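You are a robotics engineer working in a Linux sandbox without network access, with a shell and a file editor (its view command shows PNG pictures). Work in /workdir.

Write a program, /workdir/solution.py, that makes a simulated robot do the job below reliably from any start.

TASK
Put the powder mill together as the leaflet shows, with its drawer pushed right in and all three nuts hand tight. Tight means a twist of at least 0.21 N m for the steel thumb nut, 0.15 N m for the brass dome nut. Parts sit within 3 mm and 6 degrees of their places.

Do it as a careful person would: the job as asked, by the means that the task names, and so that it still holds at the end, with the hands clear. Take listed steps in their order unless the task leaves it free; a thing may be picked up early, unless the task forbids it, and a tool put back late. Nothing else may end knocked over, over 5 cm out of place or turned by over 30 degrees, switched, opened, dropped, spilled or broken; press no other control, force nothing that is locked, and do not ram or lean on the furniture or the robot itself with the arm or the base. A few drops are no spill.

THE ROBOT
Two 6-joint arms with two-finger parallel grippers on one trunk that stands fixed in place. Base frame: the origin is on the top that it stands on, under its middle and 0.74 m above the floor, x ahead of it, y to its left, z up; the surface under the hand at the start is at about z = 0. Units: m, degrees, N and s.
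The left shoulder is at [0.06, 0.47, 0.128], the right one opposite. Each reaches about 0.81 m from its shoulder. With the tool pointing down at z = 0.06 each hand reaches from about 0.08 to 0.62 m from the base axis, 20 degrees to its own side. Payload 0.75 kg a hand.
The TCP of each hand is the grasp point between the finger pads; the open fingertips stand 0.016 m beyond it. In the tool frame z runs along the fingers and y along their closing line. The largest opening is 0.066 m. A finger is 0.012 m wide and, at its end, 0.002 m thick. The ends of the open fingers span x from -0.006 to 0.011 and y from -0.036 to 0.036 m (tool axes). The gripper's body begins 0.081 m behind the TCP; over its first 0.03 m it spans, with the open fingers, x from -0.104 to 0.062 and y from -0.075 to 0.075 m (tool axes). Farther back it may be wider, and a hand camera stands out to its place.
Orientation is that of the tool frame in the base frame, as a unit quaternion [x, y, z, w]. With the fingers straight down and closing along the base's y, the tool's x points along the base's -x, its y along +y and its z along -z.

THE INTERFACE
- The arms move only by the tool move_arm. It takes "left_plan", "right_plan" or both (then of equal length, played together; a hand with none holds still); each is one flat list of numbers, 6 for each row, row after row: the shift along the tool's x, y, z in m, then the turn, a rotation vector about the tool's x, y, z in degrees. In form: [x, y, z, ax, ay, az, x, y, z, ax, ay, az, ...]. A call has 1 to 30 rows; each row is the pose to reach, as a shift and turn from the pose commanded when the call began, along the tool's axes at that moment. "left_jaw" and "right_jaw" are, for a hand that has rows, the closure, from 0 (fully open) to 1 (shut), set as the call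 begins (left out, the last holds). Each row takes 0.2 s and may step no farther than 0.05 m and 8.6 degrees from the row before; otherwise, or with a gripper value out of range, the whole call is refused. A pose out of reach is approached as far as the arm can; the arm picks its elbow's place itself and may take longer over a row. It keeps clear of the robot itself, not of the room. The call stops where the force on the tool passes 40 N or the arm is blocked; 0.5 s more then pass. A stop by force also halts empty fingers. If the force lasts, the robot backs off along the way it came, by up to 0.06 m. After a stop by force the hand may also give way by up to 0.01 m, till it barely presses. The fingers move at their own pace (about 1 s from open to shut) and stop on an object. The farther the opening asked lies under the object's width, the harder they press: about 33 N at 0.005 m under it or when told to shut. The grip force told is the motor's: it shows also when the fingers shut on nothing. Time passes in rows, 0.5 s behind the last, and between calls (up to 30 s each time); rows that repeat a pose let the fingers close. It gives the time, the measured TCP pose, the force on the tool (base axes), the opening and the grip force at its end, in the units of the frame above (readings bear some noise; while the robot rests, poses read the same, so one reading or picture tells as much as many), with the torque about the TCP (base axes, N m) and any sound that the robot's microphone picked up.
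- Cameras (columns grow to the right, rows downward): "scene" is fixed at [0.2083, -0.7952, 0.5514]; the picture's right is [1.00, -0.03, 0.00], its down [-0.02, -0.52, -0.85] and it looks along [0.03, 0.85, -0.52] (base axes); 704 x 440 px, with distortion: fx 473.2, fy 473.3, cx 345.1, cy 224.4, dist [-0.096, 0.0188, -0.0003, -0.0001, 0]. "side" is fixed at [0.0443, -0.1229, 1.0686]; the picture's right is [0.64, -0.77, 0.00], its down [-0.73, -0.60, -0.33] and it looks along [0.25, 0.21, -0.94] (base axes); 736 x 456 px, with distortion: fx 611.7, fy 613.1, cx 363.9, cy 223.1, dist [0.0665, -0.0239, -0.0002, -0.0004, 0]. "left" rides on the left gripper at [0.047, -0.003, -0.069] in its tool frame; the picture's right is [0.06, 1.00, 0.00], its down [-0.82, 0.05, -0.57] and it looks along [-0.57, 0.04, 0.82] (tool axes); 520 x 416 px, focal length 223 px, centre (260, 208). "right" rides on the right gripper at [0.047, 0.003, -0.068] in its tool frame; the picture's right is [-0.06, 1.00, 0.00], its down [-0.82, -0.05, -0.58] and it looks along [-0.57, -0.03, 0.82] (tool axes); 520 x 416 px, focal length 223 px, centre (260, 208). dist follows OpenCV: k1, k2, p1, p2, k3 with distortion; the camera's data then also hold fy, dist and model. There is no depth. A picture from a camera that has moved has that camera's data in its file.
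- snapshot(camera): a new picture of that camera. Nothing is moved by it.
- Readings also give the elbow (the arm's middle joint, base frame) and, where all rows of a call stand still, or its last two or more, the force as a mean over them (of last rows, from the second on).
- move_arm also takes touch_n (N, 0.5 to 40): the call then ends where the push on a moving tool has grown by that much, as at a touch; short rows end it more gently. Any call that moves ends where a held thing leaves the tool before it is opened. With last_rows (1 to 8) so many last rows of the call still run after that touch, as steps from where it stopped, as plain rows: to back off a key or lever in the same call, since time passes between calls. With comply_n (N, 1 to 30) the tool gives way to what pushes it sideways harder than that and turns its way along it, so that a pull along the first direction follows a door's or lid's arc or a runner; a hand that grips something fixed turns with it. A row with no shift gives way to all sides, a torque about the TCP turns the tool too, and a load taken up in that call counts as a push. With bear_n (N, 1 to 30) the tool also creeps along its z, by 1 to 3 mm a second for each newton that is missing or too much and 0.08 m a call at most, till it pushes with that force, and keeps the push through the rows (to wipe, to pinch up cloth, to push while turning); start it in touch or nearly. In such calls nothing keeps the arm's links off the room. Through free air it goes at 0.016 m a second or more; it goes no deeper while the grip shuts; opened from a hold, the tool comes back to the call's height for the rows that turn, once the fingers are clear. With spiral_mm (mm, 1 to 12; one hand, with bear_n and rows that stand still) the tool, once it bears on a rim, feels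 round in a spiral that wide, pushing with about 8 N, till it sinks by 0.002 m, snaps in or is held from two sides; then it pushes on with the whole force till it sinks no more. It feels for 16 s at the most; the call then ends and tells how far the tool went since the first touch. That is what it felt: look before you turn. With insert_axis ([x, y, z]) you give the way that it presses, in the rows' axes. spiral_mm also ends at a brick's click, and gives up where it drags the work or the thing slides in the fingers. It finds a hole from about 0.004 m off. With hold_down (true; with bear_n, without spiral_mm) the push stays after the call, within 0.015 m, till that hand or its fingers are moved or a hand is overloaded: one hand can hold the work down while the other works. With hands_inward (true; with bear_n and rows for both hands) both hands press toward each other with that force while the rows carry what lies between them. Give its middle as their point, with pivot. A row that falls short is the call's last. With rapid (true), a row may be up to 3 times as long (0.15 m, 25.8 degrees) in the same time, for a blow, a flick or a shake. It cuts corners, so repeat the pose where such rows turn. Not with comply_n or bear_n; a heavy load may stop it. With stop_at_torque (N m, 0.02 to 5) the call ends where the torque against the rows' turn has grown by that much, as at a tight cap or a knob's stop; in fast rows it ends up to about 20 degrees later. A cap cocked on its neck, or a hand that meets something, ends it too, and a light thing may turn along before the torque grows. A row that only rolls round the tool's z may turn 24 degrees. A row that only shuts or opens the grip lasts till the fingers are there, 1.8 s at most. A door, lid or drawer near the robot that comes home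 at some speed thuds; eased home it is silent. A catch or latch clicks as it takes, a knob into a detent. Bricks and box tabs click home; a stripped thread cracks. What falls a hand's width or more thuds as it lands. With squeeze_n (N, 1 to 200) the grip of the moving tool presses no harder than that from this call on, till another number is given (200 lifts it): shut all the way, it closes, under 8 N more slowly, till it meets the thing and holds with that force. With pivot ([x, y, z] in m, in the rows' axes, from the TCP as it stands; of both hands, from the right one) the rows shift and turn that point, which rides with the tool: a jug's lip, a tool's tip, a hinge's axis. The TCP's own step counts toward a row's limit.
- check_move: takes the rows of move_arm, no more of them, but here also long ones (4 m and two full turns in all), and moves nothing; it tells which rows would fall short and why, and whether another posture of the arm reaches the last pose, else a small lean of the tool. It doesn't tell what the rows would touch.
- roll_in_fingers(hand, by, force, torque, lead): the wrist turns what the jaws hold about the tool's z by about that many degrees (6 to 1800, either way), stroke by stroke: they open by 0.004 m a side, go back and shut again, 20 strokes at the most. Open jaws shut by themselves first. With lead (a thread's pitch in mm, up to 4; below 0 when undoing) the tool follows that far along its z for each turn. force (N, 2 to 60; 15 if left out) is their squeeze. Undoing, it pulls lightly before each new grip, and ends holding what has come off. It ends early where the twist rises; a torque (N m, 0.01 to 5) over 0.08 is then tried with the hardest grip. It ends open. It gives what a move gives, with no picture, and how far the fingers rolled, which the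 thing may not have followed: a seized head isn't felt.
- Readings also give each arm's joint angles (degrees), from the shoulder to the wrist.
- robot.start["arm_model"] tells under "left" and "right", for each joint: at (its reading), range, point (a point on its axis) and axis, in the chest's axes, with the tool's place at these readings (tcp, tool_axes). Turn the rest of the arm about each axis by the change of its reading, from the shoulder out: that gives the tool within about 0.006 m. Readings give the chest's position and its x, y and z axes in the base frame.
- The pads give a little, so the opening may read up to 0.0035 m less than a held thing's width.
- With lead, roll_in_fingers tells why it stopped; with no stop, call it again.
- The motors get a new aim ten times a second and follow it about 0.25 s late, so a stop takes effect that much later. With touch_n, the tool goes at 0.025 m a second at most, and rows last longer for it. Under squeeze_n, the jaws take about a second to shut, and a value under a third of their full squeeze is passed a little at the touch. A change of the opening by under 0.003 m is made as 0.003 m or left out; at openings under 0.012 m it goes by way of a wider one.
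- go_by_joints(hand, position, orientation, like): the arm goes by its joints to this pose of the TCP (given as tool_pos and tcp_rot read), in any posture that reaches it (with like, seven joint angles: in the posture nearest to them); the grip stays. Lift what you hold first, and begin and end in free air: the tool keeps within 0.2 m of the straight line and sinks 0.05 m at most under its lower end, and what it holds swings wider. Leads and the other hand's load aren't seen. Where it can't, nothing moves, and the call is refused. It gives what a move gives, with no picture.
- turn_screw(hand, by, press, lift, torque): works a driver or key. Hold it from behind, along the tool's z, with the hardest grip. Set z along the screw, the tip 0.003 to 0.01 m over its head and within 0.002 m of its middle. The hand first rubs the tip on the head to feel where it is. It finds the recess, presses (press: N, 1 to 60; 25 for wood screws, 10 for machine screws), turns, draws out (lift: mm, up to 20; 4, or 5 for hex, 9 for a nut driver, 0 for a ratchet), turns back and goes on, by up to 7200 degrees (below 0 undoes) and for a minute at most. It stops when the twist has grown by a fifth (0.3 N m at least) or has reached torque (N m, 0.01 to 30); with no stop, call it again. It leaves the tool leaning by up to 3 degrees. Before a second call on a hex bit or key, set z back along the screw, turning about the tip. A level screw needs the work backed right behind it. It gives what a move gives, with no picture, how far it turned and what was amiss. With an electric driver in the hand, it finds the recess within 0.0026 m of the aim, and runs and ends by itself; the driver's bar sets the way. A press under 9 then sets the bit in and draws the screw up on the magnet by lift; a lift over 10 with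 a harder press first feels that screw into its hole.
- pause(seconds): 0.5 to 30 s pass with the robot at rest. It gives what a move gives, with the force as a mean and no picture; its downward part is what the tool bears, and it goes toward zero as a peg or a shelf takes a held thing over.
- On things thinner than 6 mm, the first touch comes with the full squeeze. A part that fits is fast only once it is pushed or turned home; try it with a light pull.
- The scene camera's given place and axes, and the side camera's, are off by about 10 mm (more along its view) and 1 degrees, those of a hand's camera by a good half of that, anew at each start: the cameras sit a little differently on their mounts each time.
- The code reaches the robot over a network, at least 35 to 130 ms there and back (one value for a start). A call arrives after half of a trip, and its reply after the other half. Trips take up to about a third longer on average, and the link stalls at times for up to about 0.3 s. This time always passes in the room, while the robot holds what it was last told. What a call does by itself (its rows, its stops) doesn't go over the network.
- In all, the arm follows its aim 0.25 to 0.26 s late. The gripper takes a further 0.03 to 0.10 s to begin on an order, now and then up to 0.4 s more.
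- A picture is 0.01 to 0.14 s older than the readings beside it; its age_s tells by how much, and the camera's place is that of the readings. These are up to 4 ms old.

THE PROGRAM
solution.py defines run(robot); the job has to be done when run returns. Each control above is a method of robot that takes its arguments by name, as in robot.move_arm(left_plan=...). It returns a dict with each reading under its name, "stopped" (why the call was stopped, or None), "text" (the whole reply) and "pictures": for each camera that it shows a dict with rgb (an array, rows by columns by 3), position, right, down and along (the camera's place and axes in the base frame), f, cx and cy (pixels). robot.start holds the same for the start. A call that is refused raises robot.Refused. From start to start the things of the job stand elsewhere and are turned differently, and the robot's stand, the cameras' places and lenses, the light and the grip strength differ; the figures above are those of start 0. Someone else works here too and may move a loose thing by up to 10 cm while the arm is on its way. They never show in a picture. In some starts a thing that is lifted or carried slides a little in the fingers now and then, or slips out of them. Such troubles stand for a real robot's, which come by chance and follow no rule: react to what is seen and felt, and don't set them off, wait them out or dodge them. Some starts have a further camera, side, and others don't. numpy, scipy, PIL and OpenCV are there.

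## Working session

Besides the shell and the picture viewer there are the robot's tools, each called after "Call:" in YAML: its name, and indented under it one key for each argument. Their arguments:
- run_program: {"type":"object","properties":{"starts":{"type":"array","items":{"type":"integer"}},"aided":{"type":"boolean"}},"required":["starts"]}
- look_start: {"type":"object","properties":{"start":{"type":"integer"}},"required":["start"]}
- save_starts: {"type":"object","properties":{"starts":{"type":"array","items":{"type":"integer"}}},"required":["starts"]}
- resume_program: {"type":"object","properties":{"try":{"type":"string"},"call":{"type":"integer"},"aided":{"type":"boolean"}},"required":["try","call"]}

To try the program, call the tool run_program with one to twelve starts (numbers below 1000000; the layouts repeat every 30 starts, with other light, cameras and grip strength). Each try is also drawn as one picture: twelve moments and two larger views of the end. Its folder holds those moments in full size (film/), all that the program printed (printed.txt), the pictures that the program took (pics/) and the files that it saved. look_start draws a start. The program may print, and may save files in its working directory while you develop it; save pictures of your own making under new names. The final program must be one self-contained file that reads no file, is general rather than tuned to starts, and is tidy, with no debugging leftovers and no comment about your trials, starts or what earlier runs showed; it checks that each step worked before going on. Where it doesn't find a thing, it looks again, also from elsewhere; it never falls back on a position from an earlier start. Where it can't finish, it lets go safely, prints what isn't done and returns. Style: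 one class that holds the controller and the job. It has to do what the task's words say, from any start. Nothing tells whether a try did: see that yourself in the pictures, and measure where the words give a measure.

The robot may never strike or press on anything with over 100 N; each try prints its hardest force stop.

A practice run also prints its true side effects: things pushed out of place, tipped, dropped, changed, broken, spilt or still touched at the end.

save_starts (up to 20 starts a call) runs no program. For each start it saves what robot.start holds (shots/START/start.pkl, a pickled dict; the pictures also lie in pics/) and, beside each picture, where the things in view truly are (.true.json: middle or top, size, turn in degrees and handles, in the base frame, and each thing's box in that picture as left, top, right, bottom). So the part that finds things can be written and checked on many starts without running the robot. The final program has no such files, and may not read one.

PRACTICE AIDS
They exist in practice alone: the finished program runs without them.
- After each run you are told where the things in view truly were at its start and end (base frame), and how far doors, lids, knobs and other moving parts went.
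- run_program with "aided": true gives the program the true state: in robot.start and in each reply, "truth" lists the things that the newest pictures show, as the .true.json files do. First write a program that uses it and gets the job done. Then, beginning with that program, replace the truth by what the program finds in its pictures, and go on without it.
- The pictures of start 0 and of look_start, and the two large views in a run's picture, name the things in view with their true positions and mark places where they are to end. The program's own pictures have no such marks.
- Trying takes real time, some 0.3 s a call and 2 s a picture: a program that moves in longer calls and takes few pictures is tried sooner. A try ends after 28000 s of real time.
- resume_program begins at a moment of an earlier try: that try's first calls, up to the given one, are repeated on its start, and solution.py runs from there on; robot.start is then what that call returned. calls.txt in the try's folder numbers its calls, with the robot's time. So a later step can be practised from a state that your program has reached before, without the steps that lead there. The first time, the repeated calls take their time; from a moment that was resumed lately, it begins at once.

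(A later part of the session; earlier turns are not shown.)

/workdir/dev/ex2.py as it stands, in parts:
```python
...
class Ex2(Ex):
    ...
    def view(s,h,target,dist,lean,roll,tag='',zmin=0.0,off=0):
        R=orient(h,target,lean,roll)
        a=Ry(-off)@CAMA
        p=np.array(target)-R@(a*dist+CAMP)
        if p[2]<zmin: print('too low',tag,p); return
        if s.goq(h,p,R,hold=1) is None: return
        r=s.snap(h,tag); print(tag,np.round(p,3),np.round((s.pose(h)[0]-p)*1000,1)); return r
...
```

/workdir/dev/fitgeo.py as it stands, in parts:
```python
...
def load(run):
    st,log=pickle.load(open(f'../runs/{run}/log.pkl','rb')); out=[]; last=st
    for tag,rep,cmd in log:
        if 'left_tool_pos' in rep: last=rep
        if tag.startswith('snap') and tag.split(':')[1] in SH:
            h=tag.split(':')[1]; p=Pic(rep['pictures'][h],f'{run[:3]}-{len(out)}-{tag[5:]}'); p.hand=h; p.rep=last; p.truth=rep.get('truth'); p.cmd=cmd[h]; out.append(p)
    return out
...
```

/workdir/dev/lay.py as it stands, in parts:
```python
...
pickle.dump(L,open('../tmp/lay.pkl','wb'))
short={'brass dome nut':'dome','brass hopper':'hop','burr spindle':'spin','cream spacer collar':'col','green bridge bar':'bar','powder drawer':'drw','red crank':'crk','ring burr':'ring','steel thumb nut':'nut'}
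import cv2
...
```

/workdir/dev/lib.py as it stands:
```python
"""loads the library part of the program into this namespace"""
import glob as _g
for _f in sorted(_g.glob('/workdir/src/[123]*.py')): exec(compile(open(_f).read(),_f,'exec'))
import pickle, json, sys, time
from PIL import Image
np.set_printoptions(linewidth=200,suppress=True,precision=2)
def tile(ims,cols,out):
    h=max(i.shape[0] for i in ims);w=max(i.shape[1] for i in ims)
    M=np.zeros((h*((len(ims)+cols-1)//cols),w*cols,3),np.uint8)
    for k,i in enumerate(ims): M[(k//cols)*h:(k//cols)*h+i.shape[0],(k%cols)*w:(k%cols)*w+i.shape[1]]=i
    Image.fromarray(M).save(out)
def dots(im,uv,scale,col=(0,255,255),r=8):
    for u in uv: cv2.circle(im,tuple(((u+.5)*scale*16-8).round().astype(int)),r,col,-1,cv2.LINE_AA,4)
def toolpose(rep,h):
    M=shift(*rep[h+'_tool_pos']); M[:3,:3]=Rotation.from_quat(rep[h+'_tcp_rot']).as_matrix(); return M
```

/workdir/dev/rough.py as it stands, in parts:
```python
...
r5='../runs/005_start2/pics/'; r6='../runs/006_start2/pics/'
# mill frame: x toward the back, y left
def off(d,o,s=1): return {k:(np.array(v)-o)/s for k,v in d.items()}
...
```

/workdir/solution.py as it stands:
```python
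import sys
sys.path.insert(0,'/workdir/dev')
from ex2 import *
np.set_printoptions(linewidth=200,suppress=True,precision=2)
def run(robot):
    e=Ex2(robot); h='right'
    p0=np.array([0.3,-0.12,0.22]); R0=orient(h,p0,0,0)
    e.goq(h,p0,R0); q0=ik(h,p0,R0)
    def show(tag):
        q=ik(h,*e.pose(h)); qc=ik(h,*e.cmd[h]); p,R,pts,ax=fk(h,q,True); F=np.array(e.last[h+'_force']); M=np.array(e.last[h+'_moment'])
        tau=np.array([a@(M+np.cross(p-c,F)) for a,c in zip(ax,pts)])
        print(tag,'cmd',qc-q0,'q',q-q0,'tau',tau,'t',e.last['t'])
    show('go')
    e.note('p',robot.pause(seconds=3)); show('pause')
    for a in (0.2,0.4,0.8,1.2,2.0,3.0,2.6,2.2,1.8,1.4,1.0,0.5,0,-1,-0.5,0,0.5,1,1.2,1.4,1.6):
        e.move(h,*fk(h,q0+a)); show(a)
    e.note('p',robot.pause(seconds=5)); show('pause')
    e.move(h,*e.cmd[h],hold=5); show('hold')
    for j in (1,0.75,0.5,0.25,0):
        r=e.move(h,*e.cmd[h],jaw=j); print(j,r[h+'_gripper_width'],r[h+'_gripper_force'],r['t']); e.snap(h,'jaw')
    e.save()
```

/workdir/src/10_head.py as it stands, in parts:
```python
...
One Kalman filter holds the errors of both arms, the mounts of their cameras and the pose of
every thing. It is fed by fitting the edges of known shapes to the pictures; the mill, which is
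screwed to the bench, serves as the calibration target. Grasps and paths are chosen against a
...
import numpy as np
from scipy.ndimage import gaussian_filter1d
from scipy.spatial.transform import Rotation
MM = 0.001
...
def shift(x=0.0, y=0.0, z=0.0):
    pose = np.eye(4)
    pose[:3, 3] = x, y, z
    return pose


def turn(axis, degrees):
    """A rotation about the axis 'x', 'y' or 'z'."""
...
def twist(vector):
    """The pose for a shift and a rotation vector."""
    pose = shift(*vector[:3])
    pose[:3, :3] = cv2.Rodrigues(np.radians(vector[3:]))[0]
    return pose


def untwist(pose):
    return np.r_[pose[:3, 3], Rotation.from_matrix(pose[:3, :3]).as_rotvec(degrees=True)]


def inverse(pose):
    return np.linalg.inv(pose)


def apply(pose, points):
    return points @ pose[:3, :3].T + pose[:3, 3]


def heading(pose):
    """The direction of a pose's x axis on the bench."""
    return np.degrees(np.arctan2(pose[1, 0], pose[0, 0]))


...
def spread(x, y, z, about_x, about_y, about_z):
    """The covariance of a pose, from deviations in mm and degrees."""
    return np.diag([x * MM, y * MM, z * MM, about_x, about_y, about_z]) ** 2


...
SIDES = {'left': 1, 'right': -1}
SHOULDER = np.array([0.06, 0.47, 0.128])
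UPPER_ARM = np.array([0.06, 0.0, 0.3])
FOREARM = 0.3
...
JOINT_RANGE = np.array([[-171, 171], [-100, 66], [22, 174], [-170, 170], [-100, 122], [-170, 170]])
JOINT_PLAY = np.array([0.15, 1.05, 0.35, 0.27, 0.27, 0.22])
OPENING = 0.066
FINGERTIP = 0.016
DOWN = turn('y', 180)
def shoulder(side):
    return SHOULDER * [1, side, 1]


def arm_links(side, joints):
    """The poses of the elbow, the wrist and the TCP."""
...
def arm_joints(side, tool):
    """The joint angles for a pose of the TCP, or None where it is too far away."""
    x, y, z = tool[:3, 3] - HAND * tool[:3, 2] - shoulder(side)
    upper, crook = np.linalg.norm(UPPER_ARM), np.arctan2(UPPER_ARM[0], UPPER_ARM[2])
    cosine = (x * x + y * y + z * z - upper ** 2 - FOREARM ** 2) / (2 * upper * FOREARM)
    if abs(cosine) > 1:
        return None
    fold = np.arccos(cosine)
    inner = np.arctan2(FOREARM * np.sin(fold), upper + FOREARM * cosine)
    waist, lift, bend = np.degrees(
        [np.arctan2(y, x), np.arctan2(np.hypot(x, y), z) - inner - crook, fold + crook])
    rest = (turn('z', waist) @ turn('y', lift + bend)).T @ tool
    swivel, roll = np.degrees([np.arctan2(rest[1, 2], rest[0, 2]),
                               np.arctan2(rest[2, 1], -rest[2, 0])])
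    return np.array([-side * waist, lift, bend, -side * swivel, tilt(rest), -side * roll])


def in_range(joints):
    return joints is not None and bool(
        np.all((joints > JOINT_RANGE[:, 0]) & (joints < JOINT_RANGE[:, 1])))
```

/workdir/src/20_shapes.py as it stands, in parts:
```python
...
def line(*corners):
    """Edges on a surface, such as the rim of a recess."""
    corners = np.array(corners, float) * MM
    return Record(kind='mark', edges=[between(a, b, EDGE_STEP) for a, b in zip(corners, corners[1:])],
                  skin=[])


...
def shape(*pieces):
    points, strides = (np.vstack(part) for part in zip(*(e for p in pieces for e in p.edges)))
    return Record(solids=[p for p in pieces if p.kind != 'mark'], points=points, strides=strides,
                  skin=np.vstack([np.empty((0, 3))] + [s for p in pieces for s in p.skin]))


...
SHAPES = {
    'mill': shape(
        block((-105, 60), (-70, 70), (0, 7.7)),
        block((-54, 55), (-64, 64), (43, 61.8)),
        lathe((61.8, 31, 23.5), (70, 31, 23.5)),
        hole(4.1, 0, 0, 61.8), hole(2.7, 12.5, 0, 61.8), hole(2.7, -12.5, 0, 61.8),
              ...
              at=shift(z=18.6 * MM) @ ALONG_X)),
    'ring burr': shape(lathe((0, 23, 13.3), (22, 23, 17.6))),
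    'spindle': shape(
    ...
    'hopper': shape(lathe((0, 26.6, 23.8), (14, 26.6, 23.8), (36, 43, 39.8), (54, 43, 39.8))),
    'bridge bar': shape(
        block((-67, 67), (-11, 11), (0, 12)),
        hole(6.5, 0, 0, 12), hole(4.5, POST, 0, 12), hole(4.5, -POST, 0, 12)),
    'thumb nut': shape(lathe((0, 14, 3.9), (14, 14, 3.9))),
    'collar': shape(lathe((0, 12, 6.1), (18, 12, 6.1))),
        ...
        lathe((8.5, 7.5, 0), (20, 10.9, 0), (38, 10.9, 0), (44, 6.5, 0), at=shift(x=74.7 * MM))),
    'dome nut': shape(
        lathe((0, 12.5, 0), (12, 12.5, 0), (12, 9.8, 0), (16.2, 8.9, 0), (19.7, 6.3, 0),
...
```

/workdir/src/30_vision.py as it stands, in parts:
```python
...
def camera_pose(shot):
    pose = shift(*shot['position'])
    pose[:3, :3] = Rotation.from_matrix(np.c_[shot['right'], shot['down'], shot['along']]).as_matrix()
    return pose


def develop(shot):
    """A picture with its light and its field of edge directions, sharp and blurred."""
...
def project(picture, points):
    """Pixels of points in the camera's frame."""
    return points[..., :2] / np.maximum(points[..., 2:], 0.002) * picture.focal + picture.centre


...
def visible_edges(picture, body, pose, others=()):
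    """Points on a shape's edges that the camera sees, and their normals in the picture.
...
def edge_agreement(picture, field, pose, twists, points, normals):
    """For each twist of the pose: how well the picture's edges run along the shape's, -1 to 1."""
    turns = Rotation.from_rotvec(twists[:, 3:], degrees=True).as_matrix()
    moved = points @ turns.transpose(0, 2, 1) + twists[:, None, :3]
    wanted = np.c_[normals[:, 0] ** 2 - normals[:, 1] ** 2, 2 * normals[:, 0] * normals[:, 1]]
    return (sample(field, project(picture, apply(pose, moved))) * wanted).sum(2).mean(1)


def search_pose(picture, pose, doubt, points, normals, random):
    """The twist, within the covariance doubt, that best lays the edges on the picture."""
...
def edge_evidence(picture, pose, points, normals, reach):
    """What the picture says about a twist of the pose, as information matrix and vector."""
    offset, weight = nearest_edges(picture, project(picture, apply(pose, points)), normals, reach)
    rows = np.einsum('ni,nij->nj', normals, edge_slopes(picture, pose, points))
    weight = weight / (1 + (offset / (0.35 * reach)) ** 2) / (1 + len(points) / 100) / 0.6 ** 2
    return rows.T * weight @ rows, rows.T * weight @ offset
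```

View /workdir/tmp/a.png

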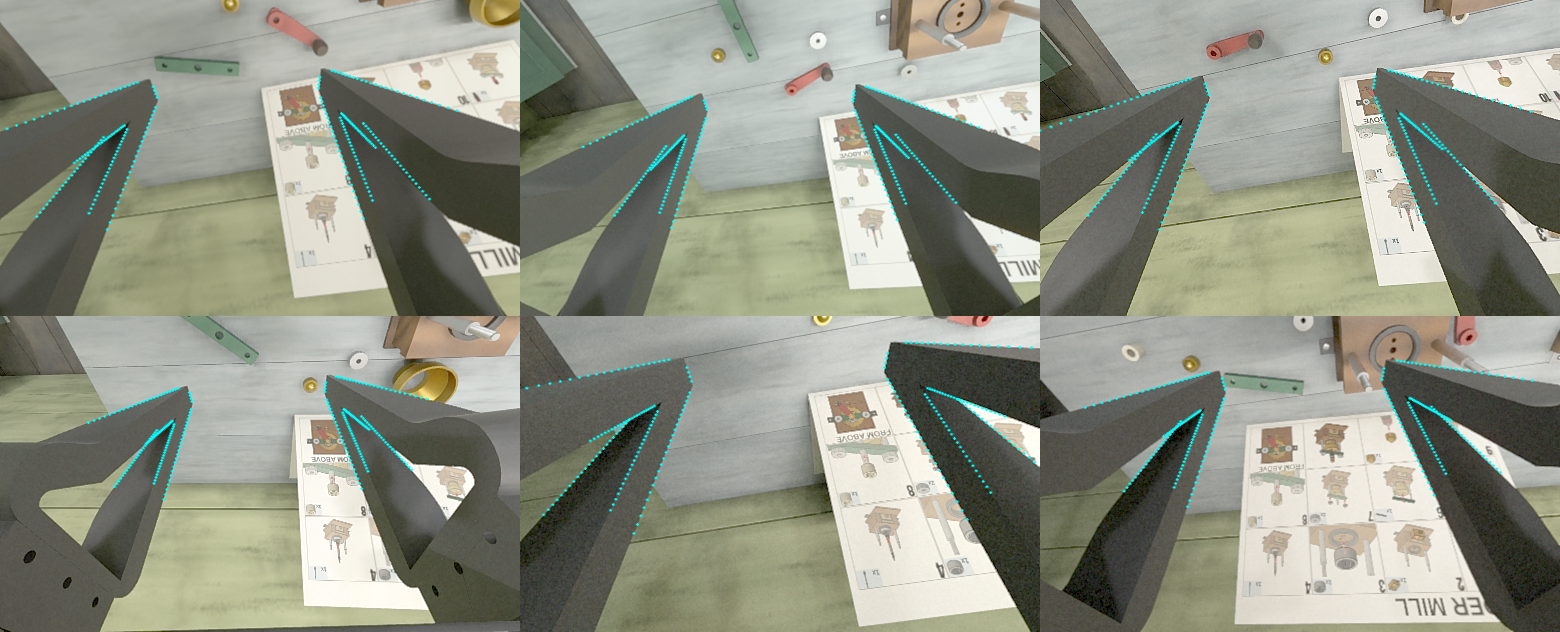

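```bash
cd /workdir/src; python - <<'E'
import re
s=open('10_head.py').read()
s=s.replace('''    """The joint angles for a pose of the TCP, or None where it is too far away."""''','''    """The joint angles for a pose of the TCP; the elbow is straight where that is too far."""''')
s=s.replace('''    cosine = (x * x + y * y + z * z - upper ** 2 - FOREARM ** 2) / (2 * upper * FOREARM)
    if abs(cosine) > 1:
        return None
''','''    cosine = np.clip((x * x + y * y + z * z - upper ** 2 - FOREARM ** 2) / (2 * upper * FOREARM), -1, 1)
''')
s=s.replace('''    return joints is not None and bool(
        np.all((joints > JOINT_RANGE[:, 0]) & (joints < JOINT_RANGE[:, 1])))
''','''    return bool(np.all((joints > JOINT_RANGE[:, 0]) & (joints < JOINT_RANGE[:, 1])))


def subdivide(side, path, stride, swing):
    """A joint path with no step of the TCP longer than stride or wider than swing."""
    result = [path[0]]
    for start, end in zip(path, path[1:]):
        for count in itertools.count(1):
            piece = np.linspace(start, end, count + 1)
            tools = [arm_links(side, joints)[2] for joints in piece]
            steps = np.array([untwist(inverse(a) @ b) for a, b in zip(tools, tools[1:])])
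            if np.all(np.linalg.norm(steps.reshape(-1, 2, 3), axis=2) < [stride, swing]):
                break
        result.extend(piece[1:])
    return result
''')
s=s.replace("UPPER_ARM = np.array([0.06, 0.0, 0.3])","UPPER_ARM = np.array([0.0596, 0.0, 0.3])")
s=s.replace("from scipy.ndimage","from scipy.linalg import block_diag\nfrom scipy.ndimage")
open('10_head.py','w').write(s)
s=open('20_shapes.py').read()
s+='''
def finger_edges(width):
    """The clearest edges of both fingers at this opening, in the tool's frame."""
    edges = [((-2.05, 0.25, 13), (-17.4, 4.44, -30)), ((9.16, 3.07, 13), (16.8, 19.5, -25)),
             ((1.42, 2.15, -5), (-7.56, 4.6, -30)), ((-0.5, -0.1, 15.1), (6, -0.05, 15.3))]
    return shape(*(line(*[(x, s * (y + width / 2 / MM), z) for x, y, z in edge])
                   for edge in edges for s in (1, -1)))


def finger_hull(width, side, heights, count=2):
    """Points on the wedge that encloses a finger, at these distances from its tip."""
    points = []
    for up in heights:
        across = np.linspace(-2 - 0.37 * up, 9 + 0.22 * up, count)
        outward = np.linspace(0, 2.2 + 0.43 * up, count)
        points += [(x, side * (y + width / 2 / MM), FINGERTIP / MM - up)
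                   for x in across for y in outward if x in across[[0, -1]] or y in outward[[0, -1]]]
    return np.array(points) * MM


def gripper_points(width):
    """Points on the fingers, the gripper's body and the wrist, in the tool's frame."""
    heights = [0, 3, 6, 10, 14, 19, 25, 32, 40, 50, 60, 72, 85]
    parts = [finger_hull(width, side, heights, 5) for side in (1, -1)]
    for x, y, levels in (((-106, 66), (-77, 77), (-76, -95, -115, -135)),
                         ((-60, 60), (-60, 60), (-160, -185, -210, -235))):
        grid = np.stack(np.meshgrid(np.linspace(*x, 19), np.linspace(*y, 17), levels), -1).reshape(-1, 3)
        outer = np.isin(grid[:, 0], x) | np.isin(grid[:, 1], y) | (grid[:, 2] == -76)
        parts.append(grid[outer] * MM)
    camera = itertools.product((32, 42, 52, 62), (-15, -5, 5, 15), (-56,))
    return np.vstack([*parts, np.array(list(camera)) * MM])

'''
open('20_shapes.py','w').write(s)
E
cat > 40_state.py <<'E'

# ---------------------------------------------------------------------------- the job

ARM_DOUBT = block_diag(spread(1.5, 1.5, 2, 0.3, 0.3, 0.3), np.diag([1.5, 1.5, 1.5, 2.5, 2, 1.5]) ** 2)
SLACK_DOUBT = np.diag([0.1, 0.12, 0.12, 0.2, 0.2, 0.2]) ** 2
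MOUNT_DOUBT = spread(4.5, 4.5, 9, 0.5, 0.5, 0.5)
FIT_DOUBT = spread(0.15, 0.15, 0.2, 0.1, 0.1, 0.1)
FIXED = np.zeros((6, 6))


class MillAssembly:
    """The controller and the job."""

    def __init__(self, robot):
        self.robot = robot
        self.random = np.random.default_rng(0)
        self.state = np.zeros(0)
        self.cov = np.zeros((0, 0))
        self.things = {}
        self.clutter = np.zeros(MAP_SIZE, np.float32)
        self.arms = [Record(name=name, side=side, parent=None, anchor=None, load=None,
                            slot=self.new_slot(block_diag(ARM_DOUBT, SLACK_DOUBT)),
                            sag=np.zeros(6), play=JOINT_PLAY.copy(), way=np.zeros(6))
                     for name, side in SIDES.items()]
        self.read(robot.start)
        for arm in self.arms:
            arm.aim = arm.fitted_at = arm.joints
            mount = (inverse(arm_links(arm.side, arm.joints)[2])
                     @ camera_pose(robot.start['pictures'][arm.name]))
            arm.camera = Record(parent=arm, anchor=mount, slot=self.new_slot(MOUNT_DOUBT))

    # ------------------------------------------------------------------ what is where

    def new_slot(self, covariance):
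        start = len(self.state)
        self.state = np.r_[self.state, np.zeros(len(covariance))]
        self.cov = block_diag(self.cov, covariance)
        return np.arange(start, len(self.state))

    def add_thing(self, name, kind, pose, doubt, parent=None):
        thing = self.things.get(name) or Record(name=name, kind=kind, shape=SHAPES[kind],
                                                slot=self.new_slot(FIXED))
        self.things[name] = thing
        self.attach(thing, parent, pose, doubt)
        return thing

    def attach(self, thing, parent, pose, doubt):
        """Forgets where a thing was: it is now at this pose, and moves with that parent."""
        thing.parent = parent
        thing.anchor = pose if parent is None else inverse(self.pose(parent)) @ pose
        self.state[thing.slot] = 0
        self.cov[thing.slot, :] = self.cov[:, thing.slot] = 0
        self.loosen(thing, doubt)

    def loosen(self, thing, doubt):
        self.cov[np.ix_(thing.slot, thing.slot)] += doubt

    def tool(self, arm, joints, state=None):
        """Where the TCP truly is at these joint readings."""
        base, offset, slack = (self.state if state is None else state)[arm.slot].reshape(3, 6)
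        foot = shoulder(arm.side)
        return (shift(*foot) @ twist(base) @ shift(*-foot)
                @ arm_links(arm.side, joints + offset + slack)[2])

    def joints_for(self, arm, tool):
        """The joint readings at which the TCP truly is at this pose."""
        base, offset, slack = self.state[arm.slot].reshape(3, 6)
        foot = shoulder(arm.side)
        return arm_joints(arm.side, shift(*foot) @ inverse(twist(base)) @ shift(*-foot) @ tool) - offset - slack

    def pose(self, item, picture=None, state=None):
        """The pose of a hand, a camera or a thing, now or when a picture was taken."""
        state = self.state if state is None else state
        if item.anchor is None:
            return self.tool(item, picture.joints[item.name] if picture else item.joints, state)
        local = item.anchor @ twist(state[item.slot])
        return local if item.parent is None else self.pose(item.parent, picture, state) @ local

    def in_view(self, thing, picture, state):
        """A thing's pose in the camera, and how its twist changes with the state."""
        def seen(values):
            return (inverse(self.pose(picture.arm.camera, picture, values))
                    @ self.pose(thing, picture, values))

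        pose, slopes = seen(state), np.zeros((6, len(state)))
        back, slots = inverse(pose), set()
        for item in (thing, picture.arm.camera):
            while item is not None:
                slots.update(item.slot[self.cov[item.slot, item.slot] > 0])
                item = item.parent
        for k in slots:
            nudged = state.copy()
            nudged[k] += 1e-5
            change = (back @ seen(nudged)) / 1e-5
            slopes[:, k] = *change[:3, 3], *np.degrees([change[2, 1], change[0, 2], change[1, 0]])
        return pose, slopes

    def fit(self, thing, picture, least=0.3):
        """Lays a thing's edges on a picture and, where they agree, corrects the state.

        Returns whether they did, or None where too little of the thing is in view.
        """
        to_camera = inverse(self.pose(picture.arm.camera, picture))
        others = [(other.shape, to_camera @ self.pose(other, picture))
                  for other in self.things.values() if other is not thing]
        state = self.state
        pose, slopes = self.in_view(thing, picture, state)
        points, normals = visible_edges(picture, thing.shape, pose, others)
        if len(points) < 12:
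            return None
        guess = pose @ twist(search_pose(picture, pose, slopes @ self.cov @ slopes.T + FIT_DOUBT,
                                         points, normals, self.random))
        for reach in (3, 2.5, 2, 1.5):
            points, normals = visible_edges(picture, thing.shape, guess, others)
            if len(points) < 12:
                return None
            information, pull = edge_evidence(picture, guess, points, normals, reach)
            pose, slopes = self.in_view(thing, picture, state)
            miss = untwist(inverse(guess) @ pose) + slopes @ (self.state - state)
            link = self.cov @ slopes.T
            doubt = slopes @ link + FIT_DOUBT
            blend = inverse(np.eye(6) + information @ doubt)
            push = blend @ (pull - information @ miss)
            state = self.state + link @ push
            guess = guess @ twist(miss + doubt @ push)
        thing.agreement = edge_agreement(picture, picture.field, guess, np.zeros((1, 6)), points, normals)[0]
        thing.surprise = np.sqrt(push @ doubt @ push)
        thing.count = len(points)
        if thing.agreement < least or thing.surprise > 6:
            return False
        self.state = state
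        self.cov = self.cov - link @ blend @ information @ link.T
        self.cov = (self.cov + self.cov.T) / 2
        return True

    def as_picture(self, arm, shot):
        picture = develop(shot)
        picture.arm, picture.width = arm, arm.width
        picture.joints = {each.name: each.joints for each in self.arms}
        picture.joints[arm.name] = arm_joints(arm.side, camera_pose(shot) @ inverse(arm.camera.anchor))
        return picture

    def mask_fingers(self, picture):
        camera = picture.arm.camera
        to_camera = inverse(camera.anchor @ twist(self.state[camera.slot]))
        for side in (1, -1):
            hull = finger_hull(picture.width, side, (0, 72))
            hull = np.vstack([hull, hull[4:] + [0, 0.1 * side, 0], [[-0.04, side * picture.width / 2, -0.09]]])
            pixels = project(picture, apply(to_camera, hull)).round().astype(np.int32)
            cv2.fillConvexPoly(picture.free, cv2.convexHull(pixels), 0)
        picture.free = cv2.erode(picture.free, np.ones((5, 5), np.uint8))

    def calibrate_mount(self, picture):
        """Finds the camera's place on the gripper from the fingers in its picture."""
        arm = picture.arm
        fingers = Record(name='fingers', shape=finger_edges(picture.width), parent=arm,
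                         anchor=np.eye(4), slot=self.new_slot(FIXED))
        return any(self.fit(fingers, picture, least=0.6) for _ in range(3))

    def age_slack(self, picture):
        """What was learnt of the slack in the joints fades as the arm moves on."""
        arm = picture.arm
        kept = np.exp(-np.abs(picture.joints[arm.name] - arm.fitted_at).sum() / 80 - 0.02)
        arm.fitted_at, slot = picture.joints[arm.name], arm.slot[12:]
        self.state[slot] *= kept
        self.cov[slot, :] *= kept
        self.cov[:, slot] *= kept
        self.cov[np.ix_(slot, slot)] += (1 - kept ** 2) * SLACK_DOUBT

    def look(self, arm):
        """A new picture from a hand's camera, already used to locate that hand by the mill."""
        picture = self.as_picture(arm, self.robot.snapshot(camera=arm.name)['pictures'][arm.name])
        self.mask_fingers(picture)
        self.age_slack(picture)
        if 'mill' in self.things:
            self.fit(self.things['mill'], picture)
        return picture

E
cat > 50_motion.py <<'E'
    # ------------------------------------------------------------------ moving

    def read(self, reply):
        for arm in self.arms:
            tool = shift(*reply[arm.name + '_tool_pos'])
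            tool[:3, :3] = Rotation.from_quat(reply[arm.name + '_tcp_rot']).as_matrix()
            arm.joints = arm_joints(arm.side, tool)
            arm.width = reply[arm.name + '_gripper_width']
        return reply

    def send(self, arm, aims, width=None, **options):
        """Plays joint aims as rows of move_arm. Returns whether all of them were played."""
        aims = subdivide(arm.side, [arm.aim, *aims], 0.048, 8.3)[1:]
        if width is not None:
            options[arm.name + '_jaw'] = float(np.clip(1 - width / OPENING, 0, 1))
        for start in range(0, len(aims), 30):
            batch = aims[start:start + 30]
            back = inverse(arm_links(arm.side, arm.aim)[2])
            rows = np.ravel([untwist(back @ arm_links(arm.side, aim)[2]) for aim in batch])
            reply = self.read(self.robot.move_arm(**{arm.name + '_plan': rows.tolist()}, **options))
            arm.aim = batch[-1]
            if reply['stopped'] or any('reach' in key for key in reply):
                arm.aim = arm.joints
                return False
        return True

    def drive(self, arm, path, width=None, free=True, **options):
        """Goes through joint waypoints, aiming past each by the lag that friction causes.

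        In free air, that lag is learnt from where the arm comes to rest.
        """
        last, lag, way, aims = arm.joints, arm.aim - arm.joints, np.zeros(6), []
        for goal in subdivide(arm.side, [arm.joints, *path], 0.04, 7.5)[1:]:
            moving = np.abs(goal - last) > 0.06
            way = np.where(moving, np.sign(goal - last), way)
            lag = np.where(moving, arm.sag + way * arm.play, lag)
            last = np.where(moving, goal, last)
            aims.append(last + lag)
        if not self.send(arm, aims, width, **options):
            return False
        if free:
            short = (last - arm.joints) * (way != 0)
            turned = way * arm.way < 0
            arm.sag = arm.sag + np.where(turned, 0.3, 0.55) * short
            arm.play = np.clip(arm.play + np.where(turned, 0.25, 0.05) * short * way, 0, 2.5)
        arm.way = np.where(way != 0, way, arm.way)
        return True

    def straight(self, arm, start, end, stride):
        """Joint waypoints along the straight line between two poses of the tool."""
        step = untwist(inverse(start) @ end)
        count = int(max(np.linalg.norm(step[:3]) / stride, np.linalg.norm(step[3:]) / 5)) + 1
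        return [self.joints_for(arm, start @ twist(step * (k + 1) / count)) for k in range(count)]

    def slide(self, arm, goal, stride=0.012, **options):
        """Moves the tool in a straight line, as far as the arm reaches."""
        path = list(itertools.takewhile(lambda joints: joints[2] > 15,
                                        self.straight(arm, self.pose(arm), goal, stride)))
        return bool(path) and self.drive(arm, path, **options)

    def settle(self, arm, goal, tolerance=1 * MM, point=np.zeros(3), **options):
        """Slides to a pose until a point of the tool's frame is within tolerance of its place."""
        for _ in range(4):
            self.slide(arm, goal, **options)
            error = apply(goal, point) - apply(self.pose(arm), point)
            if np.linalg.norm(error * [1, 1, 0.6]) < tolerance:
                break

    def set_jaws(self, arm, width):
        self.send(arm, [arm.aim], width)

    def regain_aim(self, arm):
        """Sets the commanded pose anew after calls that have moved it by themselves."""
        aim = arm.joints + arm.sag
        tool = arm_links(arm.side, aim)[2]
        self.read(self.robot.go_by_joints(
            hand=arm.name, position=tool[:3, 3].tolist(), like=np.insert(aim, 2, 0).tolist(),
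            orientation=Rotation.from_matrix(tool[:3, :3]).as_quat().tolist()))
        arm.aim = aim

E
cat > 35_map.py <<'E'

# ---------------------------------------------------------------------------- the bench map

CELL = 2 * MM
MAP_CORNER = np.array([-0.16, -0.8])
MAP_SIZE = (500, 800)
MARGINS = (2 * MM, 4 * MM, 8 * MM, 14 * MM, 22 * MM)


def cells(points):
    index = np.clip(((points[..., :2] - MAP_CORNER) / CELL).astype(int), 0, np.array(MAP_SIZE) - 1)
    return index[..., 0], index[..., 1]


def disc(radius):
    size = 2 * round(radius / CELL) + 1
    return cv2.getStructuringElement(cv2.MORPH_ELLIPSE, (size, size))


def clearance(reliefs, points):
    """The widest of the margins that the points keep from everything on the bench."""
    index, kept = cells(points), 0.0
    for margin, relief in zip(MARGINS, reliefs):
        if np.any(points[:, 2] < relief[index]):
            break
        kept = margin
    return kept

E
cat > 60_plan.py <<'E'
    # ------------------------------------------------------------------ planning

    def reliefs(self, without=()):
        """Height maps of all that stands on the bench, grown by each of the margins."""
        relief = self.clutter.copy()
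        for thing in self.things.values():
            if thing.name not in without and not any(arm.load is thing for arm in self.arms):
                points = apply(self.pose(thing), thing.shape.skin)
                np.maximum.at(relief, cells(points), points[:, 2].astype(np.float32))
        return [cv2.dilate(relief, disc(margin)) for margin in MARGINS]

    def held(self, arm):
        """The pose of the load in the tool's frame."""
        return arm.load.anchor @ twist(self.state[arm.load.slot])

    def hoisted(self, arm, joints, height):
        """Joints with the tool at least this high, drawn toward the shoulder where need be."""
        tool = arm_links(arm.side, joints)[2]
        tool[2, 3] = max(tool[2, 3], height)
        for _ in range(40):
            joints = arm_joints(arm.side, tool)
            if joints[2] > 30:
                break
            tool[:2, 3] += 0.02 * (shoulder(arm.side) - tool[:3, 3])[:2]
        return joints

    def route(self, arm, goal, width):
        """Joint waypoints to a goal that keep the hand and its load off everything else."""
        reliefs = self.reliefs()
        points = np.vstack([gripper_points(max(width, arm.width)), gripper_points(min(width, arm.width))[:420]])
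        if arm.load:
            points = np.vstack([points, apply(self.held(arm), arm.load.shape.skin[::7])])

        def room(path):
            tools = [self.tool(arm, joints) for joints in subdivide(arm.side, path, 0.012, 6)]
            travelled = np.cumsum([0] + [np.linalg.norm(untwist(inverse(a) @ b) * [1, 1, 1, MM, MM, MM])
                                         for a, b in zip(tools, tools[1:])])
            from_ends = np.minimum(travelled, travelled[-1] - travelled)
            return min((clearance(reliefs, apply(tool, points) - [0, 0, min(0.25 * way, 0.018)])
                        + max(0.0, 0.022 - 0.25 * way) for tool, way in zip(tools, from_ends)))

        best, most = None, 0.0
        for height in np.arange(0.06, 0.43, 0.03):
            path = [arm.joints, self.hoisted(arm, arm.joints, height), self.hoisted(arm, goal, height), goal]
            if all(in_range(joints) or np.allclose(joints, arm.joints, atol=0.1) for joints in path[1:-1]):
                margin = room(path)
                if margin > most:
                    best, most = path[1:], margin
                if most >= MARGINS[-1]:
                    break
        if most < 0.008:
            raise RuntimeError(f'the {arm.name} arm has no free way')
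        return best

    def travel(self, arm, tool, width=None):
        """Takes the tool to a pose over whatever is in the way; the other arm makes room."""
        for other in self.arms:
            if other is not arm and abs(other.joints[0]) > 8:
                self.park(other)
        self.drive(arm, self.route(arm, self.joints_for(arm, tool), width or arm.width), width)

    def park(self, arm):
        rest = arm_joints(arm.side, shift(0.3, arm.side * SHOULDER[1], 0.28) @ DOWN)
        self.drive(arm, self.route(arm, rest, arm.width))

E
cat > /workdir/dev/build.py <<'E'
import glob,sys
src=''.join(open(f).read() for f in sorted(glob.glob('/workdir/src/[1-9]*.py')))
if len(sys.argv)>1 and sys.argv[1]!='final':
    src+='\n'+open('/workdir/dev/harness.py').read()+'\n'+open('/workdir/dev/'+sys.argv[1]+'.py').read()
    for a in sys.argv[2:]: src+='\n'+a+'\n'
compile(src,'solution.py','exec'); open('/workdir/solution.py','w').write(src); print(len(src.splitlines()),'lines')
E
cat > /workdir/dev/harness.py <<'E'
import pickle, os, time, traceback
from PIL import Image
np.set_printoptions(linewidth=200,suppress=True,precision=2)
U=np.array([1000,1000,1000,1,1,1.])
RESUME=None; VERBOSE=1; OVERLAY=True
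class Spy:
    def __init__(s,robot,n=0): s.r=robot; s.n=n; s.start=robot.start; s.Refused=robot.Refused; s.truth=robot.start.get('truth'); s.last=robot.start
    def __getattr__(s,k):
        f=getattr(s.r,k)
        def call(**a):
            s.n+=1; rep=f(**a)
            if rep.get('truth'): s.truth=rep['truth']
            if 't' in rep: s.last=rep
            extra={x:v for x,v in rep.items() if not x.startswith(('left_','right_','chest')) and x not in('text','pictures','truth','t','taken') and 'allow a turn' not in x and v is not None}
            if extra: print(f'  #{s.n} {k}',extra)
            return rep
        return call
NAMES={'powder drawer':'drawer','ring burr':'ring burr','burr spindle':'spindle','brass hopper':'hopper','green bridge bar':'bridge bar','cream spacer collar':'collar','red crank':'crank','steel thumb nut':'thumb nut','brass dome nut':'dome nut'}
def truepose(t):
    k=NAMES[t['name']]; x,y=t['centre'][:2]; z=t['foot_top_z'][0]; yaw=t['yaw']
    if k=='drawer': return shift(x,y,z)@turn('z',yaw+90)@shift(x=.0087)
    if k=='crank': return shift(x,y,z)@turn('z',yaw)@shift(x=-.0367)
    return shift(x,y,z)@turn('z',yaw)
class Dev(MillAssembly):
    def __init__(s,robot):
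        if RESUME:
            d=pickle.load(open(RESUME,'rb')); n=d.pop('n'); s.__dict__.update(d); s.robot=Spy(robot,n)
            for t in s.things.values():
                if t.kind in SHAPES: t.shape=SHAPES[t.kind]
        else: super().__init__(Spy(robot))
        s.pic=None
    def checkpoint(s,tag):
        d={k:v for k,v in s.__dict__.items() if k not in('robot','pic')}; d['n']=s.robot.n
        sh={n:t.shape for n,t in s.things.items()}
        for t in s.things.values():
            if t.kind in SHAPES: t.shape=None
        pickle.dump(d,open(f'ck_{tag}.pkl','wb'))
        for n,t in s.things.items(): t.shape=sh[n]
        print(f'== checkpoint {tag} call {s.robot.n} t={s.robot.last["t"]}',flush=True)
    def fit(s,thing,picture,*a,**k):
        p0=inverse(s.pose(picture.arm.camera,picture))@s.pose(thing,picture)
        r=super().fit(thing,picture,*a,**k)
        if r is not None and (VERBOSE>1 or (VERBOSE and (thing.name!='mill' or not r or thing.surprise>3))):
            d=untwist(inverse(p0)@inverse(s.pose(picture.arm.camera,picture))@s.pose(thing,picture))*U
            print(f'  #{getattr(picture,"n",s.robot.n)} fit {thing.name} {r} a={thing.agreement:.2f} s={thing.surprise:.1f} n={thing.count} d={np.round(d,1)}')
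        return r
    def look(s,arm):
        s.flush(); s.pic=super().look(arm); s.pic.n=s.robot.n; return s.pic
    def send(s,*a,**k):
        s.flush(); return super().send(*a,**k)
    def flush(s):
        p,s.pic=s.pic,None
        if p is None or not OVERLAY: return
        C=inverse(s.pose(p.arm.camera,p)); sc=[(t.shape,C@s.pose(t,p)) for t in s.things.values()]
        os.makedirs('ov',exist_ok=True)
        E=[project(p,apply(M,visible_edges(p,sh,M,sc[:k]+sc[k+1:])[0])) for k,(sh,M) in enumerate(sc)]
        pickle.dump(dict(rgb=p.rgb,free=np.packbits(p.free),focal=p.focal,edges=np.vstack([np.empty((0,2))]+E),poses={n:(t.kind,M) for (n,t),(_,M) in zip(s.things.items(),sc)},cam=inverse(C),tool=s.pose(p.arm,p),joints=p.joints[p.arm.name],arm=p.arm.name,width=p.width,truth=s.robot.truth),open(f'ov/{p.n:04d}.pkl','wb'))
    def report(s):
        for a in s.arms: print(a.name,'base',s.state[a.slot[:6]]*U,'off',s.state[a.slot[6:12]],'eye',s.state[a.camera.slot]*U,'\n   sag',a.sag,'play',a.play)
    def truth(s,kind):
        for t in s.robot.truth or []:
            if NAMES.get(t['name'])==kind:
                m=inverse(s.pose(s.things['mill'])) if 'mill' in s.things else np.eye(4)
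                print('  truth',kind,'mill frame',np.round(apply(m,np.array(t['centre']))*1000,1),'z',t['foot_top_z'],'yaw',round(t['yaw']-heading(inverse(m)),1),'tilt',t['tilt'])
def guarded(d,f):
    try: f(d)
    except Exception: traceback.print_exc(file=__import__('sys').stdout)
    d.flush()
E
cat > /workdir/dev/ov.py <<'E'
"""ov.py run n1 n2 ... [-s scale] [-c x0,y0,x1,y1] [-n no dots] [-k cols]"""
from lib import *
import argparse,glob
ap=argparse.ArgumentParser(); ap.add_argument('run'); ap.add_argument('n',nargs='*',type=int); ap.add_argument('-s',type=float,default=1.5); ap.add_argument('-c'); ap.add_argument('-p',action='store_true'); ap.add_argument('-k',type=int,default=0); ap.add_argument('-o',default='/workdir/tmp/a.png')
a=ap.parse_args(); run=glob.glob(f'/workdir/runs/{int(a.run):03d}_*')[0]; ims=[]
for f in ([f'{run}/ov/{n:04d}.pkl' for n in a.n] or sorted(glob.glob(run+'/ov/*.pkl'))):
    d=pickle.load(open(f,'rb')); x0,y0,x1,y1=map(int,a.c.split(',')) if a.c else (0,0,520,416)
    im=cv2.resize((255*(d['rgb'][y0:y1,x0:x1]/255.)**.8).astype(np.uint8),None,fx=a.s,fy=a.s,interpolation=cv2.INTER_CUBIC)
    if not a.p: dots(im,d['edges']-[x0,y0],a.s,r=8)
    cv2.putText(im,f[-8:-4]+d['arm'][0],(3,14),0,.5,(255,255,0),1); ims.append(im)
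tile(ims,a.k or min(len(ims),max(1,int(1650/ims[0].shape[1]))),a.o)
E
cat > /workdir/dev/t1.py <<'E'
VERBOSE=2
VIEWS=[(0.28,0.14,0,0),(0.30,0.12,90,0),(0.36,0.22,40,15),(0.30,0.2,-60,-10),(0.16,0.2,0,15),(0.25,0.3,80,25)]
def job(s):
    lay=pickle.load(open('/workdir/tmp/lay.pkl','rb'))
    things=lay[START%30]
    for a in s.arms:
        p=s.as_picture(a,s.robot.start['pictures'][a.name]); print(s.calibrate_mount(p))
    k=0
    for t in things:
        if t['name'] not in NAMES: continue
        kind=NAMES[t['name']]; name=kind
        if kind=='thumb nut': k+=1; name=f'{kind} {k}'
        s.add_thing(name,kind,truepose(t),spread(2,2,0,0,0,2*(kind in('drawer','crank','bridge bar'))))
        if kind=='spindle':
            m=shift(*t['centre'][:2])@turn('z',t['yaw']+90); s.add_thing('stand','stand',m,FIXED)
            s.add_thing('mill','mill',m@shift(-.04,-.275),spread(2,2,0,0,0,1))
    for a in s.arms:
        q=a.joints; s.regain_aim(a); print('regain',a.joints-q)
    for a in s.arms:
        for x,y,yaw,lean in VIEWS:
            s.travel(a,shift(x,a.side*y,.29)@turn('z',-a.side*yaw)@turn('y',-lean)@DOWN)
            p=s.look(a)
            for t in s.things.values():
                if t.kind not in('mill','stand','spindle'): MillAssembly.fit(s,t,p)
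        s.report()
    for t in things:
        if t['name'] in NAMES and NAMES[t['name']] in s.things: print(t['name'],untwist(inverse(truepose(t))@s.pose(s.things[NAMES[t['name']]]))*U)
    s.checkpoint('survey')
    a=s.arms[1]
    for p in ((.25,-.2,.12),(.25,-.2,.08),(.252,-.198,.08),(.252,-.198,.06),(.2,-.33,.1),(.2,-.33,.07),(.201,-.331,.065),(.201,-.331,.05)):
        g=shift(*p)@turn('z',40)@DOWN
        if p[2]>.09: s.travel(a,g)
        o=[]
        for k in range(3):
            s.slide(a,g); o.append(np.round((s.pose(a)[:3,3]-p)*1000,1))
        print(p,*o)
    s.report()
def run(robot): guarded(Dev(robot),job)
E
cd /workdir/dev; python -c "
import pickle; l=pickle.load(open('../tmp/lay.pkl','rb')); print(type(l), len(l)); print(l[2] if not isinstance(l,dict) else l[2])" | cut -c1-600; python build.py t1 START=2
```

```text
<class 'dict'> 30
[{'name': 'powder drawer', 'centre': [0.134, -0.027, 0.017], 'size': [0.056, 0.107, 0.033], 'yaw': -61.0, 'tilt': 0, 'foot_top_z': [0.0, 0.033], 'box': [406, 297, 466, 357]}, {'name': 'ring burr', 'centre': [0.322, 0.042, 0.011], 'size': [0.046, 0.046, 0.022], 'yaw': -147.0, 'tilt': 0, 'foot_top_z': [0.0, 0.022], 'box': [361, 229, 387, 256]}, {'name': 'burr spindle', 'centre': [0.346, 0.176, 0.078], 'size': [0.024, 0.024, 0.141], 'yaw': -86.0, 'tilt': 0, 'foot_top_z': [0.008, 0.149], 'box': [289, 222, 306, 252]}, {'name': 'brass hopper', 'centre': [0.44, 0.283, 0.027], 'size': [0.086, 0.086, 0
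895 lines
```

Call:
run_program:
  starts: [2]
  aided: true

```text
start 2: the program ran to its end; ended at 76 s after 54 calls; force stops 0; side effects: none; picture: runs/008_start2/film.png
truly, at the start (base frame, m): powder drawer middle [0.134, -0.027, 0.017], turned -61.0 degrees; ring burr middle [0.322, 0.042, 0.011], turned -147.0 degrees; burr spindle middle [0.346, 0.176, 0.078], turned -86.0 degrees; brass hopper middle [0.44, 0.283, 0.027], turned -1.0 degrees; green bridge bar middle [0.207, -0.223, 0.006], turned -48.0 degrees; cream spacer collar middle [0.15, -0.13, 0.009], turned -96.0 degrees; red crank middle [0.415, -0.107, 0.022], turned -105.0 degrees; steel thumb nut middle [0.287, -0.193, 0.007], turned 0.0 degrees; steel thumb nut middle [0.323, -0.239, 0.007], turned 173.0 degrees; brass dome nut middle [0.4, -0.298, 0.011], turned 16.0 degrees; mould leaflet middle [0.511, 0.625, 0.133], turned -86.0 degrees; pale mould half middle [0.273, 0.432, 0.023], turned 9.0 degrees; red spring clip middle [0.318, 0.345, 0.016], turned -91.0 degrees; red spring clip middle [0.224, 0.338, 0.016], turned -79.0 degrees; mill leaflet middle [0.603, -0.105, 0.133], turned -87.0 degrees; dark mould half middle [0.245, 0.781, 0.023], turned 0.0 degrees
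truly, at the end (base frame, m): powder drawer middle [0.134, -0.027, 0.017], turned -61.0 degrees; ring burr middle [0.322, 0.042, 0.011], turned -147.0 degrees; burr spindle middle [0.346, 0.176, 0.078], turned -86.0 degrees; brass hopper middle [0.44, 0.283, 0.027], turned -1.0 degrees; green bridge bar middle [0.207, -0.223, 0.006], turned -48.0 degrees; cream spacer collar middle [0.15, -0.13, 0.009], turned -96.0 degrees; red crank middle [0.415, -0.107, 0.022], turned -105.0 degrees; steel thumb nut middle [0.287, -0.193, 0.007], turned 0.0 degrees; steel thumb nut middle [0.323, -0.239, 0.007], turned 173.0 degrees; brass dome nut middle [0.4, -0.298, 0.011], turned 16.0 degrees; pale mould half middle [0.273, 0.432, 0.023], turned 9.0 degrees; red spring clip middle [0.318, 0.345, 0.016], turned -91.0 degrees; red spring clip middle [0.224, 0.338, 0.016], turned -79.0 degrees; mould leaflet middle [0.511, 0.625, 0.133], turned -86.0 degrees; dark mould half middle [0.245, 0.781, 0.023], turned 0.0 degrees
0.25 0.29]
right base [ 0. -0. -0. -0.  0.  0.] off [ 0. -0. -0. -0. -0. -0.] eye [-0.95  6.17 18.16 -0.37 -0.31  0.56] 
   sag [ 0.05 -0.13 -0.15 -0.13  0.03 -0.03] play [0.15 1.06 0.34 0.26 0.27 0.22]
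  #18 fit mill True a=0.73 s=2.1 n=631 d=[20.2 -7.5  0.2 -2.3 -3.4  0.9]
  #20 fit mill True a=0.70 s=0.6 n=628 d=[ 0.2  0.2  0.2 -0.1 -0.1  0.1]
  #22 fit mill True a=0.70 s=0.9 n=615 d=[-1.  -0.3 -0.3 -0.1 -0.   0.1]
  #24 fit mill True a=0.80 s=0.6 n=590 d=[ 0.2 -0.2 -0.2 -0.1 -0.   0.1]
  #26 fit mill True a=0.75 s=1.2 n=623 d=[ 0.3 -0.9 -1.7 -0.2 -0.   0. ]
  #28 fit mill True a=0.72 s=0.7 n=626 d=[-0.5  0.8 -0.2  0.1  0.1 -0.1]
left base [-1.05  1.92  0.43 -0.13 -0.07  0.01] off [-0.37  0.09 -0.06  1.31 -0.41  0.51] eye [ 1.83 -3.45  6.04  0.2   0.47 -0.22] 
   sag [ 0.04 -0.47 -0.39  0.01 -0.09 -0.07] play [0.15 0.77 0.54 0.18 0.23 0.25]
right base [-0.36 -2.08 -0.51  0.27  0.22 -0.06] off [-1.5   0.04 -0.48  4.03  0.89  0.32] eye [-1.07  6.18 18.17 -0.35 -0.24  0.58] 
   sag [ 0.1  -0.6  -0.28 -0.04 -0.04  0.05] play [0.21 0.67 0.4  0.28 0.18 0.09]
powder drawer [ 0.29  0.7   0.    0.    0.   -0.31]
ring burr [-0.06  0.26  0.    0.    0.    0.  ]
burr spindle [ 0. -0.  0.  0.  0.  0.]
brass hopper [1.26 1.75 0.   0.   0.   0.  ]
green bridge bar [-0.03 -0.76  0.    0.    0.   -0.6 ]
cream spacer collar [-0.51 -0.23  0.    0.    0.   -0.  ]
red crank [-0.27  0.36  0.    0.    0.   -0.33]
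brass dome nut [-0.8  -1.36  0.    0.    0.    0.  ]
== checkpoint survey call 28 t=50.2
(0.25, -0.2, 0.12) [ 0.4 -0.1 -0.8] [ 0.2 -1.2 -1.1] [-1.   0.2 -0.3]
(0.25, -0.2, 0.08) [-0.6  0.3  0.5] [-0.9 -0.2 -0.9] [ 0.7 -0.8 -0.7]
(0.252, -0.198, 0.08) [-0.4 -0.1  0.5] [-0.4 -0.1  0.3] [-0.1 -0.6 -0.3]
(0.252, -0.198, 0.06) [0.7 0.5 0.6] [ 0.3  0.4 -0.6] [ 0.8  1.6 -0.4]
(0.2, -0.33, 0.1) [ 0.2 -0.  -0.6] [-0.6 -0.2  0.1] [-0.6 -0.3 -0. ]
(0.2, -0.33, 0.07) [ 0.  -0.5 -0.5] [ 0.4  0.1 -1.3] [0.7 0.7 0.5]
(0.201, -0.331, 0.065) [-0.   0.2 -0.1] [-0.1 -0.8 -0.8] [-1.2  0.2  0. ]
(0.201, -0.331, 0.05) [ 0.1 -0.6 -0.3] [ 0. -1. -1.] [-0.1 -0.5  0.8]
left base [-1.05  1.92  0.43 -0.13 -0.07  0.01] off [-0.37  0.09 -0.06  1.31 -0.41  0.51] eye [ 1.83 -3.45  6.04  0.2   0.47 -0.22] 
   sag [ 0.04 -0.47 -0.39  0.01 -0.09 -0.07] play [0.15 0.77 0.54 0.18 0.23 0.25]
right base [-0.36 -2.08 -0.51  0.27  0.22 -0.06] off [-1.5   0.04 -0.48  4.03  0.89  0.32] eye [-1.07  6.18 18.17 -0.35 -0.24  0.58] 
   sag [ 0.04 -0.53 -0.34  0.01  0.03  0.08] play [0.05 0.61 0.44 0.   0.27 0.12]
```

```bash
cd /workdir; head -22 runs/008_start2/printed.txt | cut -c1-200; head -12 runs/008_start2/calls.txt | cut -c1-150
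```

```text
  #0 fit fingers True a=0.88 s=1.7 n=278 d=[ 0.3 -2.5 -7.2  0.3 -0.3  0.5]
True
  #0 fit fingers True a=0.78 s=2.9 n=271 d=[ 15.8   2.2 -11.1   0.    0.4  -0.6]
True
regain [ 0.02  0.09 -0.04  0.    0.07  0.02]
regain [-0.05  0.09 -0.03  0.03  0.04 -0.04]
  #5 fit mill True a=0.71 s=0.8 n=683 d=[ 5.5  6.1 -4.7  1.1 -0.7 -0.2]
  #7 fit mill True a=0.65 s=0.7 n=483 d=[ 1.  -0.8 -0.  -0.  -0.1 -0.1]
  #9 fit mill True a=0.70 s=0.8 n=452 d=[-0.5 -0.4 -0.7  0.  -0.  -0. ]
  #13 fit mill True a=0.70 s=1.0 n=563 d=[ 2.6  0.2  1.1 -0.1 -0.1  0.2]
  #15 fit mill True a=0.57 s=0.3 n=351 d=[-0.7 -0.5  0.3 -0.   0.  -0.1]
left base [-1.06  1.52  0.82 -0.13 -0.1   0.01] off [-0.36  0.16 -0.1   1.32 -0.37  0.57] eye [ 1.89 -3.44  6.03  0.2   0.44 -0.22] 
   sag [-0.07 -0.43 -0.37  0.01 -0.07 -0.02] play [0.16 0.8  0.52 0.18 0.25 0.29]
right base [ 0. -0. -0. -0.  0.  0.] off [ 0. -0. -0. -0. -0. -0.] eye [-0.95  6.17 18.16 -0.37 -0.31  0.56] 
   sag [ 0.05 -0.13 -0.15 -0.13  0.03 -0.03] play [0.15 1.06 0.34 0.26 0.27 0.22]
  #18 fit mill True a=0.73 s=2.1 n=631 d=[20.2 -7.5  0.2 -2.3 -3.4  0.9]
  #20 fit mill True a=0.70 s=0.6 n=628 d=[ 0.2  0.2  0.2 -0.1 -0.1  0.1]
  #22 fit mill True a=0.70 s=0.9 n=615 d=[-1.  -0.3 -0.3 -0.1 -0.   0.1]
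  #24 fit mill True a=0.80 s=0.6 n=590 d=[ 0.2 -0.2 -0.2 -0.1 -0.   0.1]
  #26 fit mill True a=0.75 s=1.2 n=623 d=[ 0.3 -0.9 -1.7 -0.2 -0.   0. ]
  #28 fit mill True a=0.72 s=0.7 n=626 d=[-0.5  0.8 -0.2  0.1  0.1 -0.1]
left base [-1.05  1.92  0.43 -0.13 -0.07  0.01] off [-0.37  0.09 -0.06  1.31 -0.41  0.51] eye [ 1.83 -3.45  6.04  0.2   0.47 -0.22] 
1 1.1 s go_by_joints
2 1.9 s go_by_joints
3 3.7 s move_arm
4 6.8 s move_arm
5 6.8 s snapshot
6 10.8 s move_arm
7 10.8 s snapshot
8 13.8 s move_arm
9 13.8 s snapshot
10 18.0 s move_arm
11 18.1 s snapshot
12 21.1 s move_arm
```

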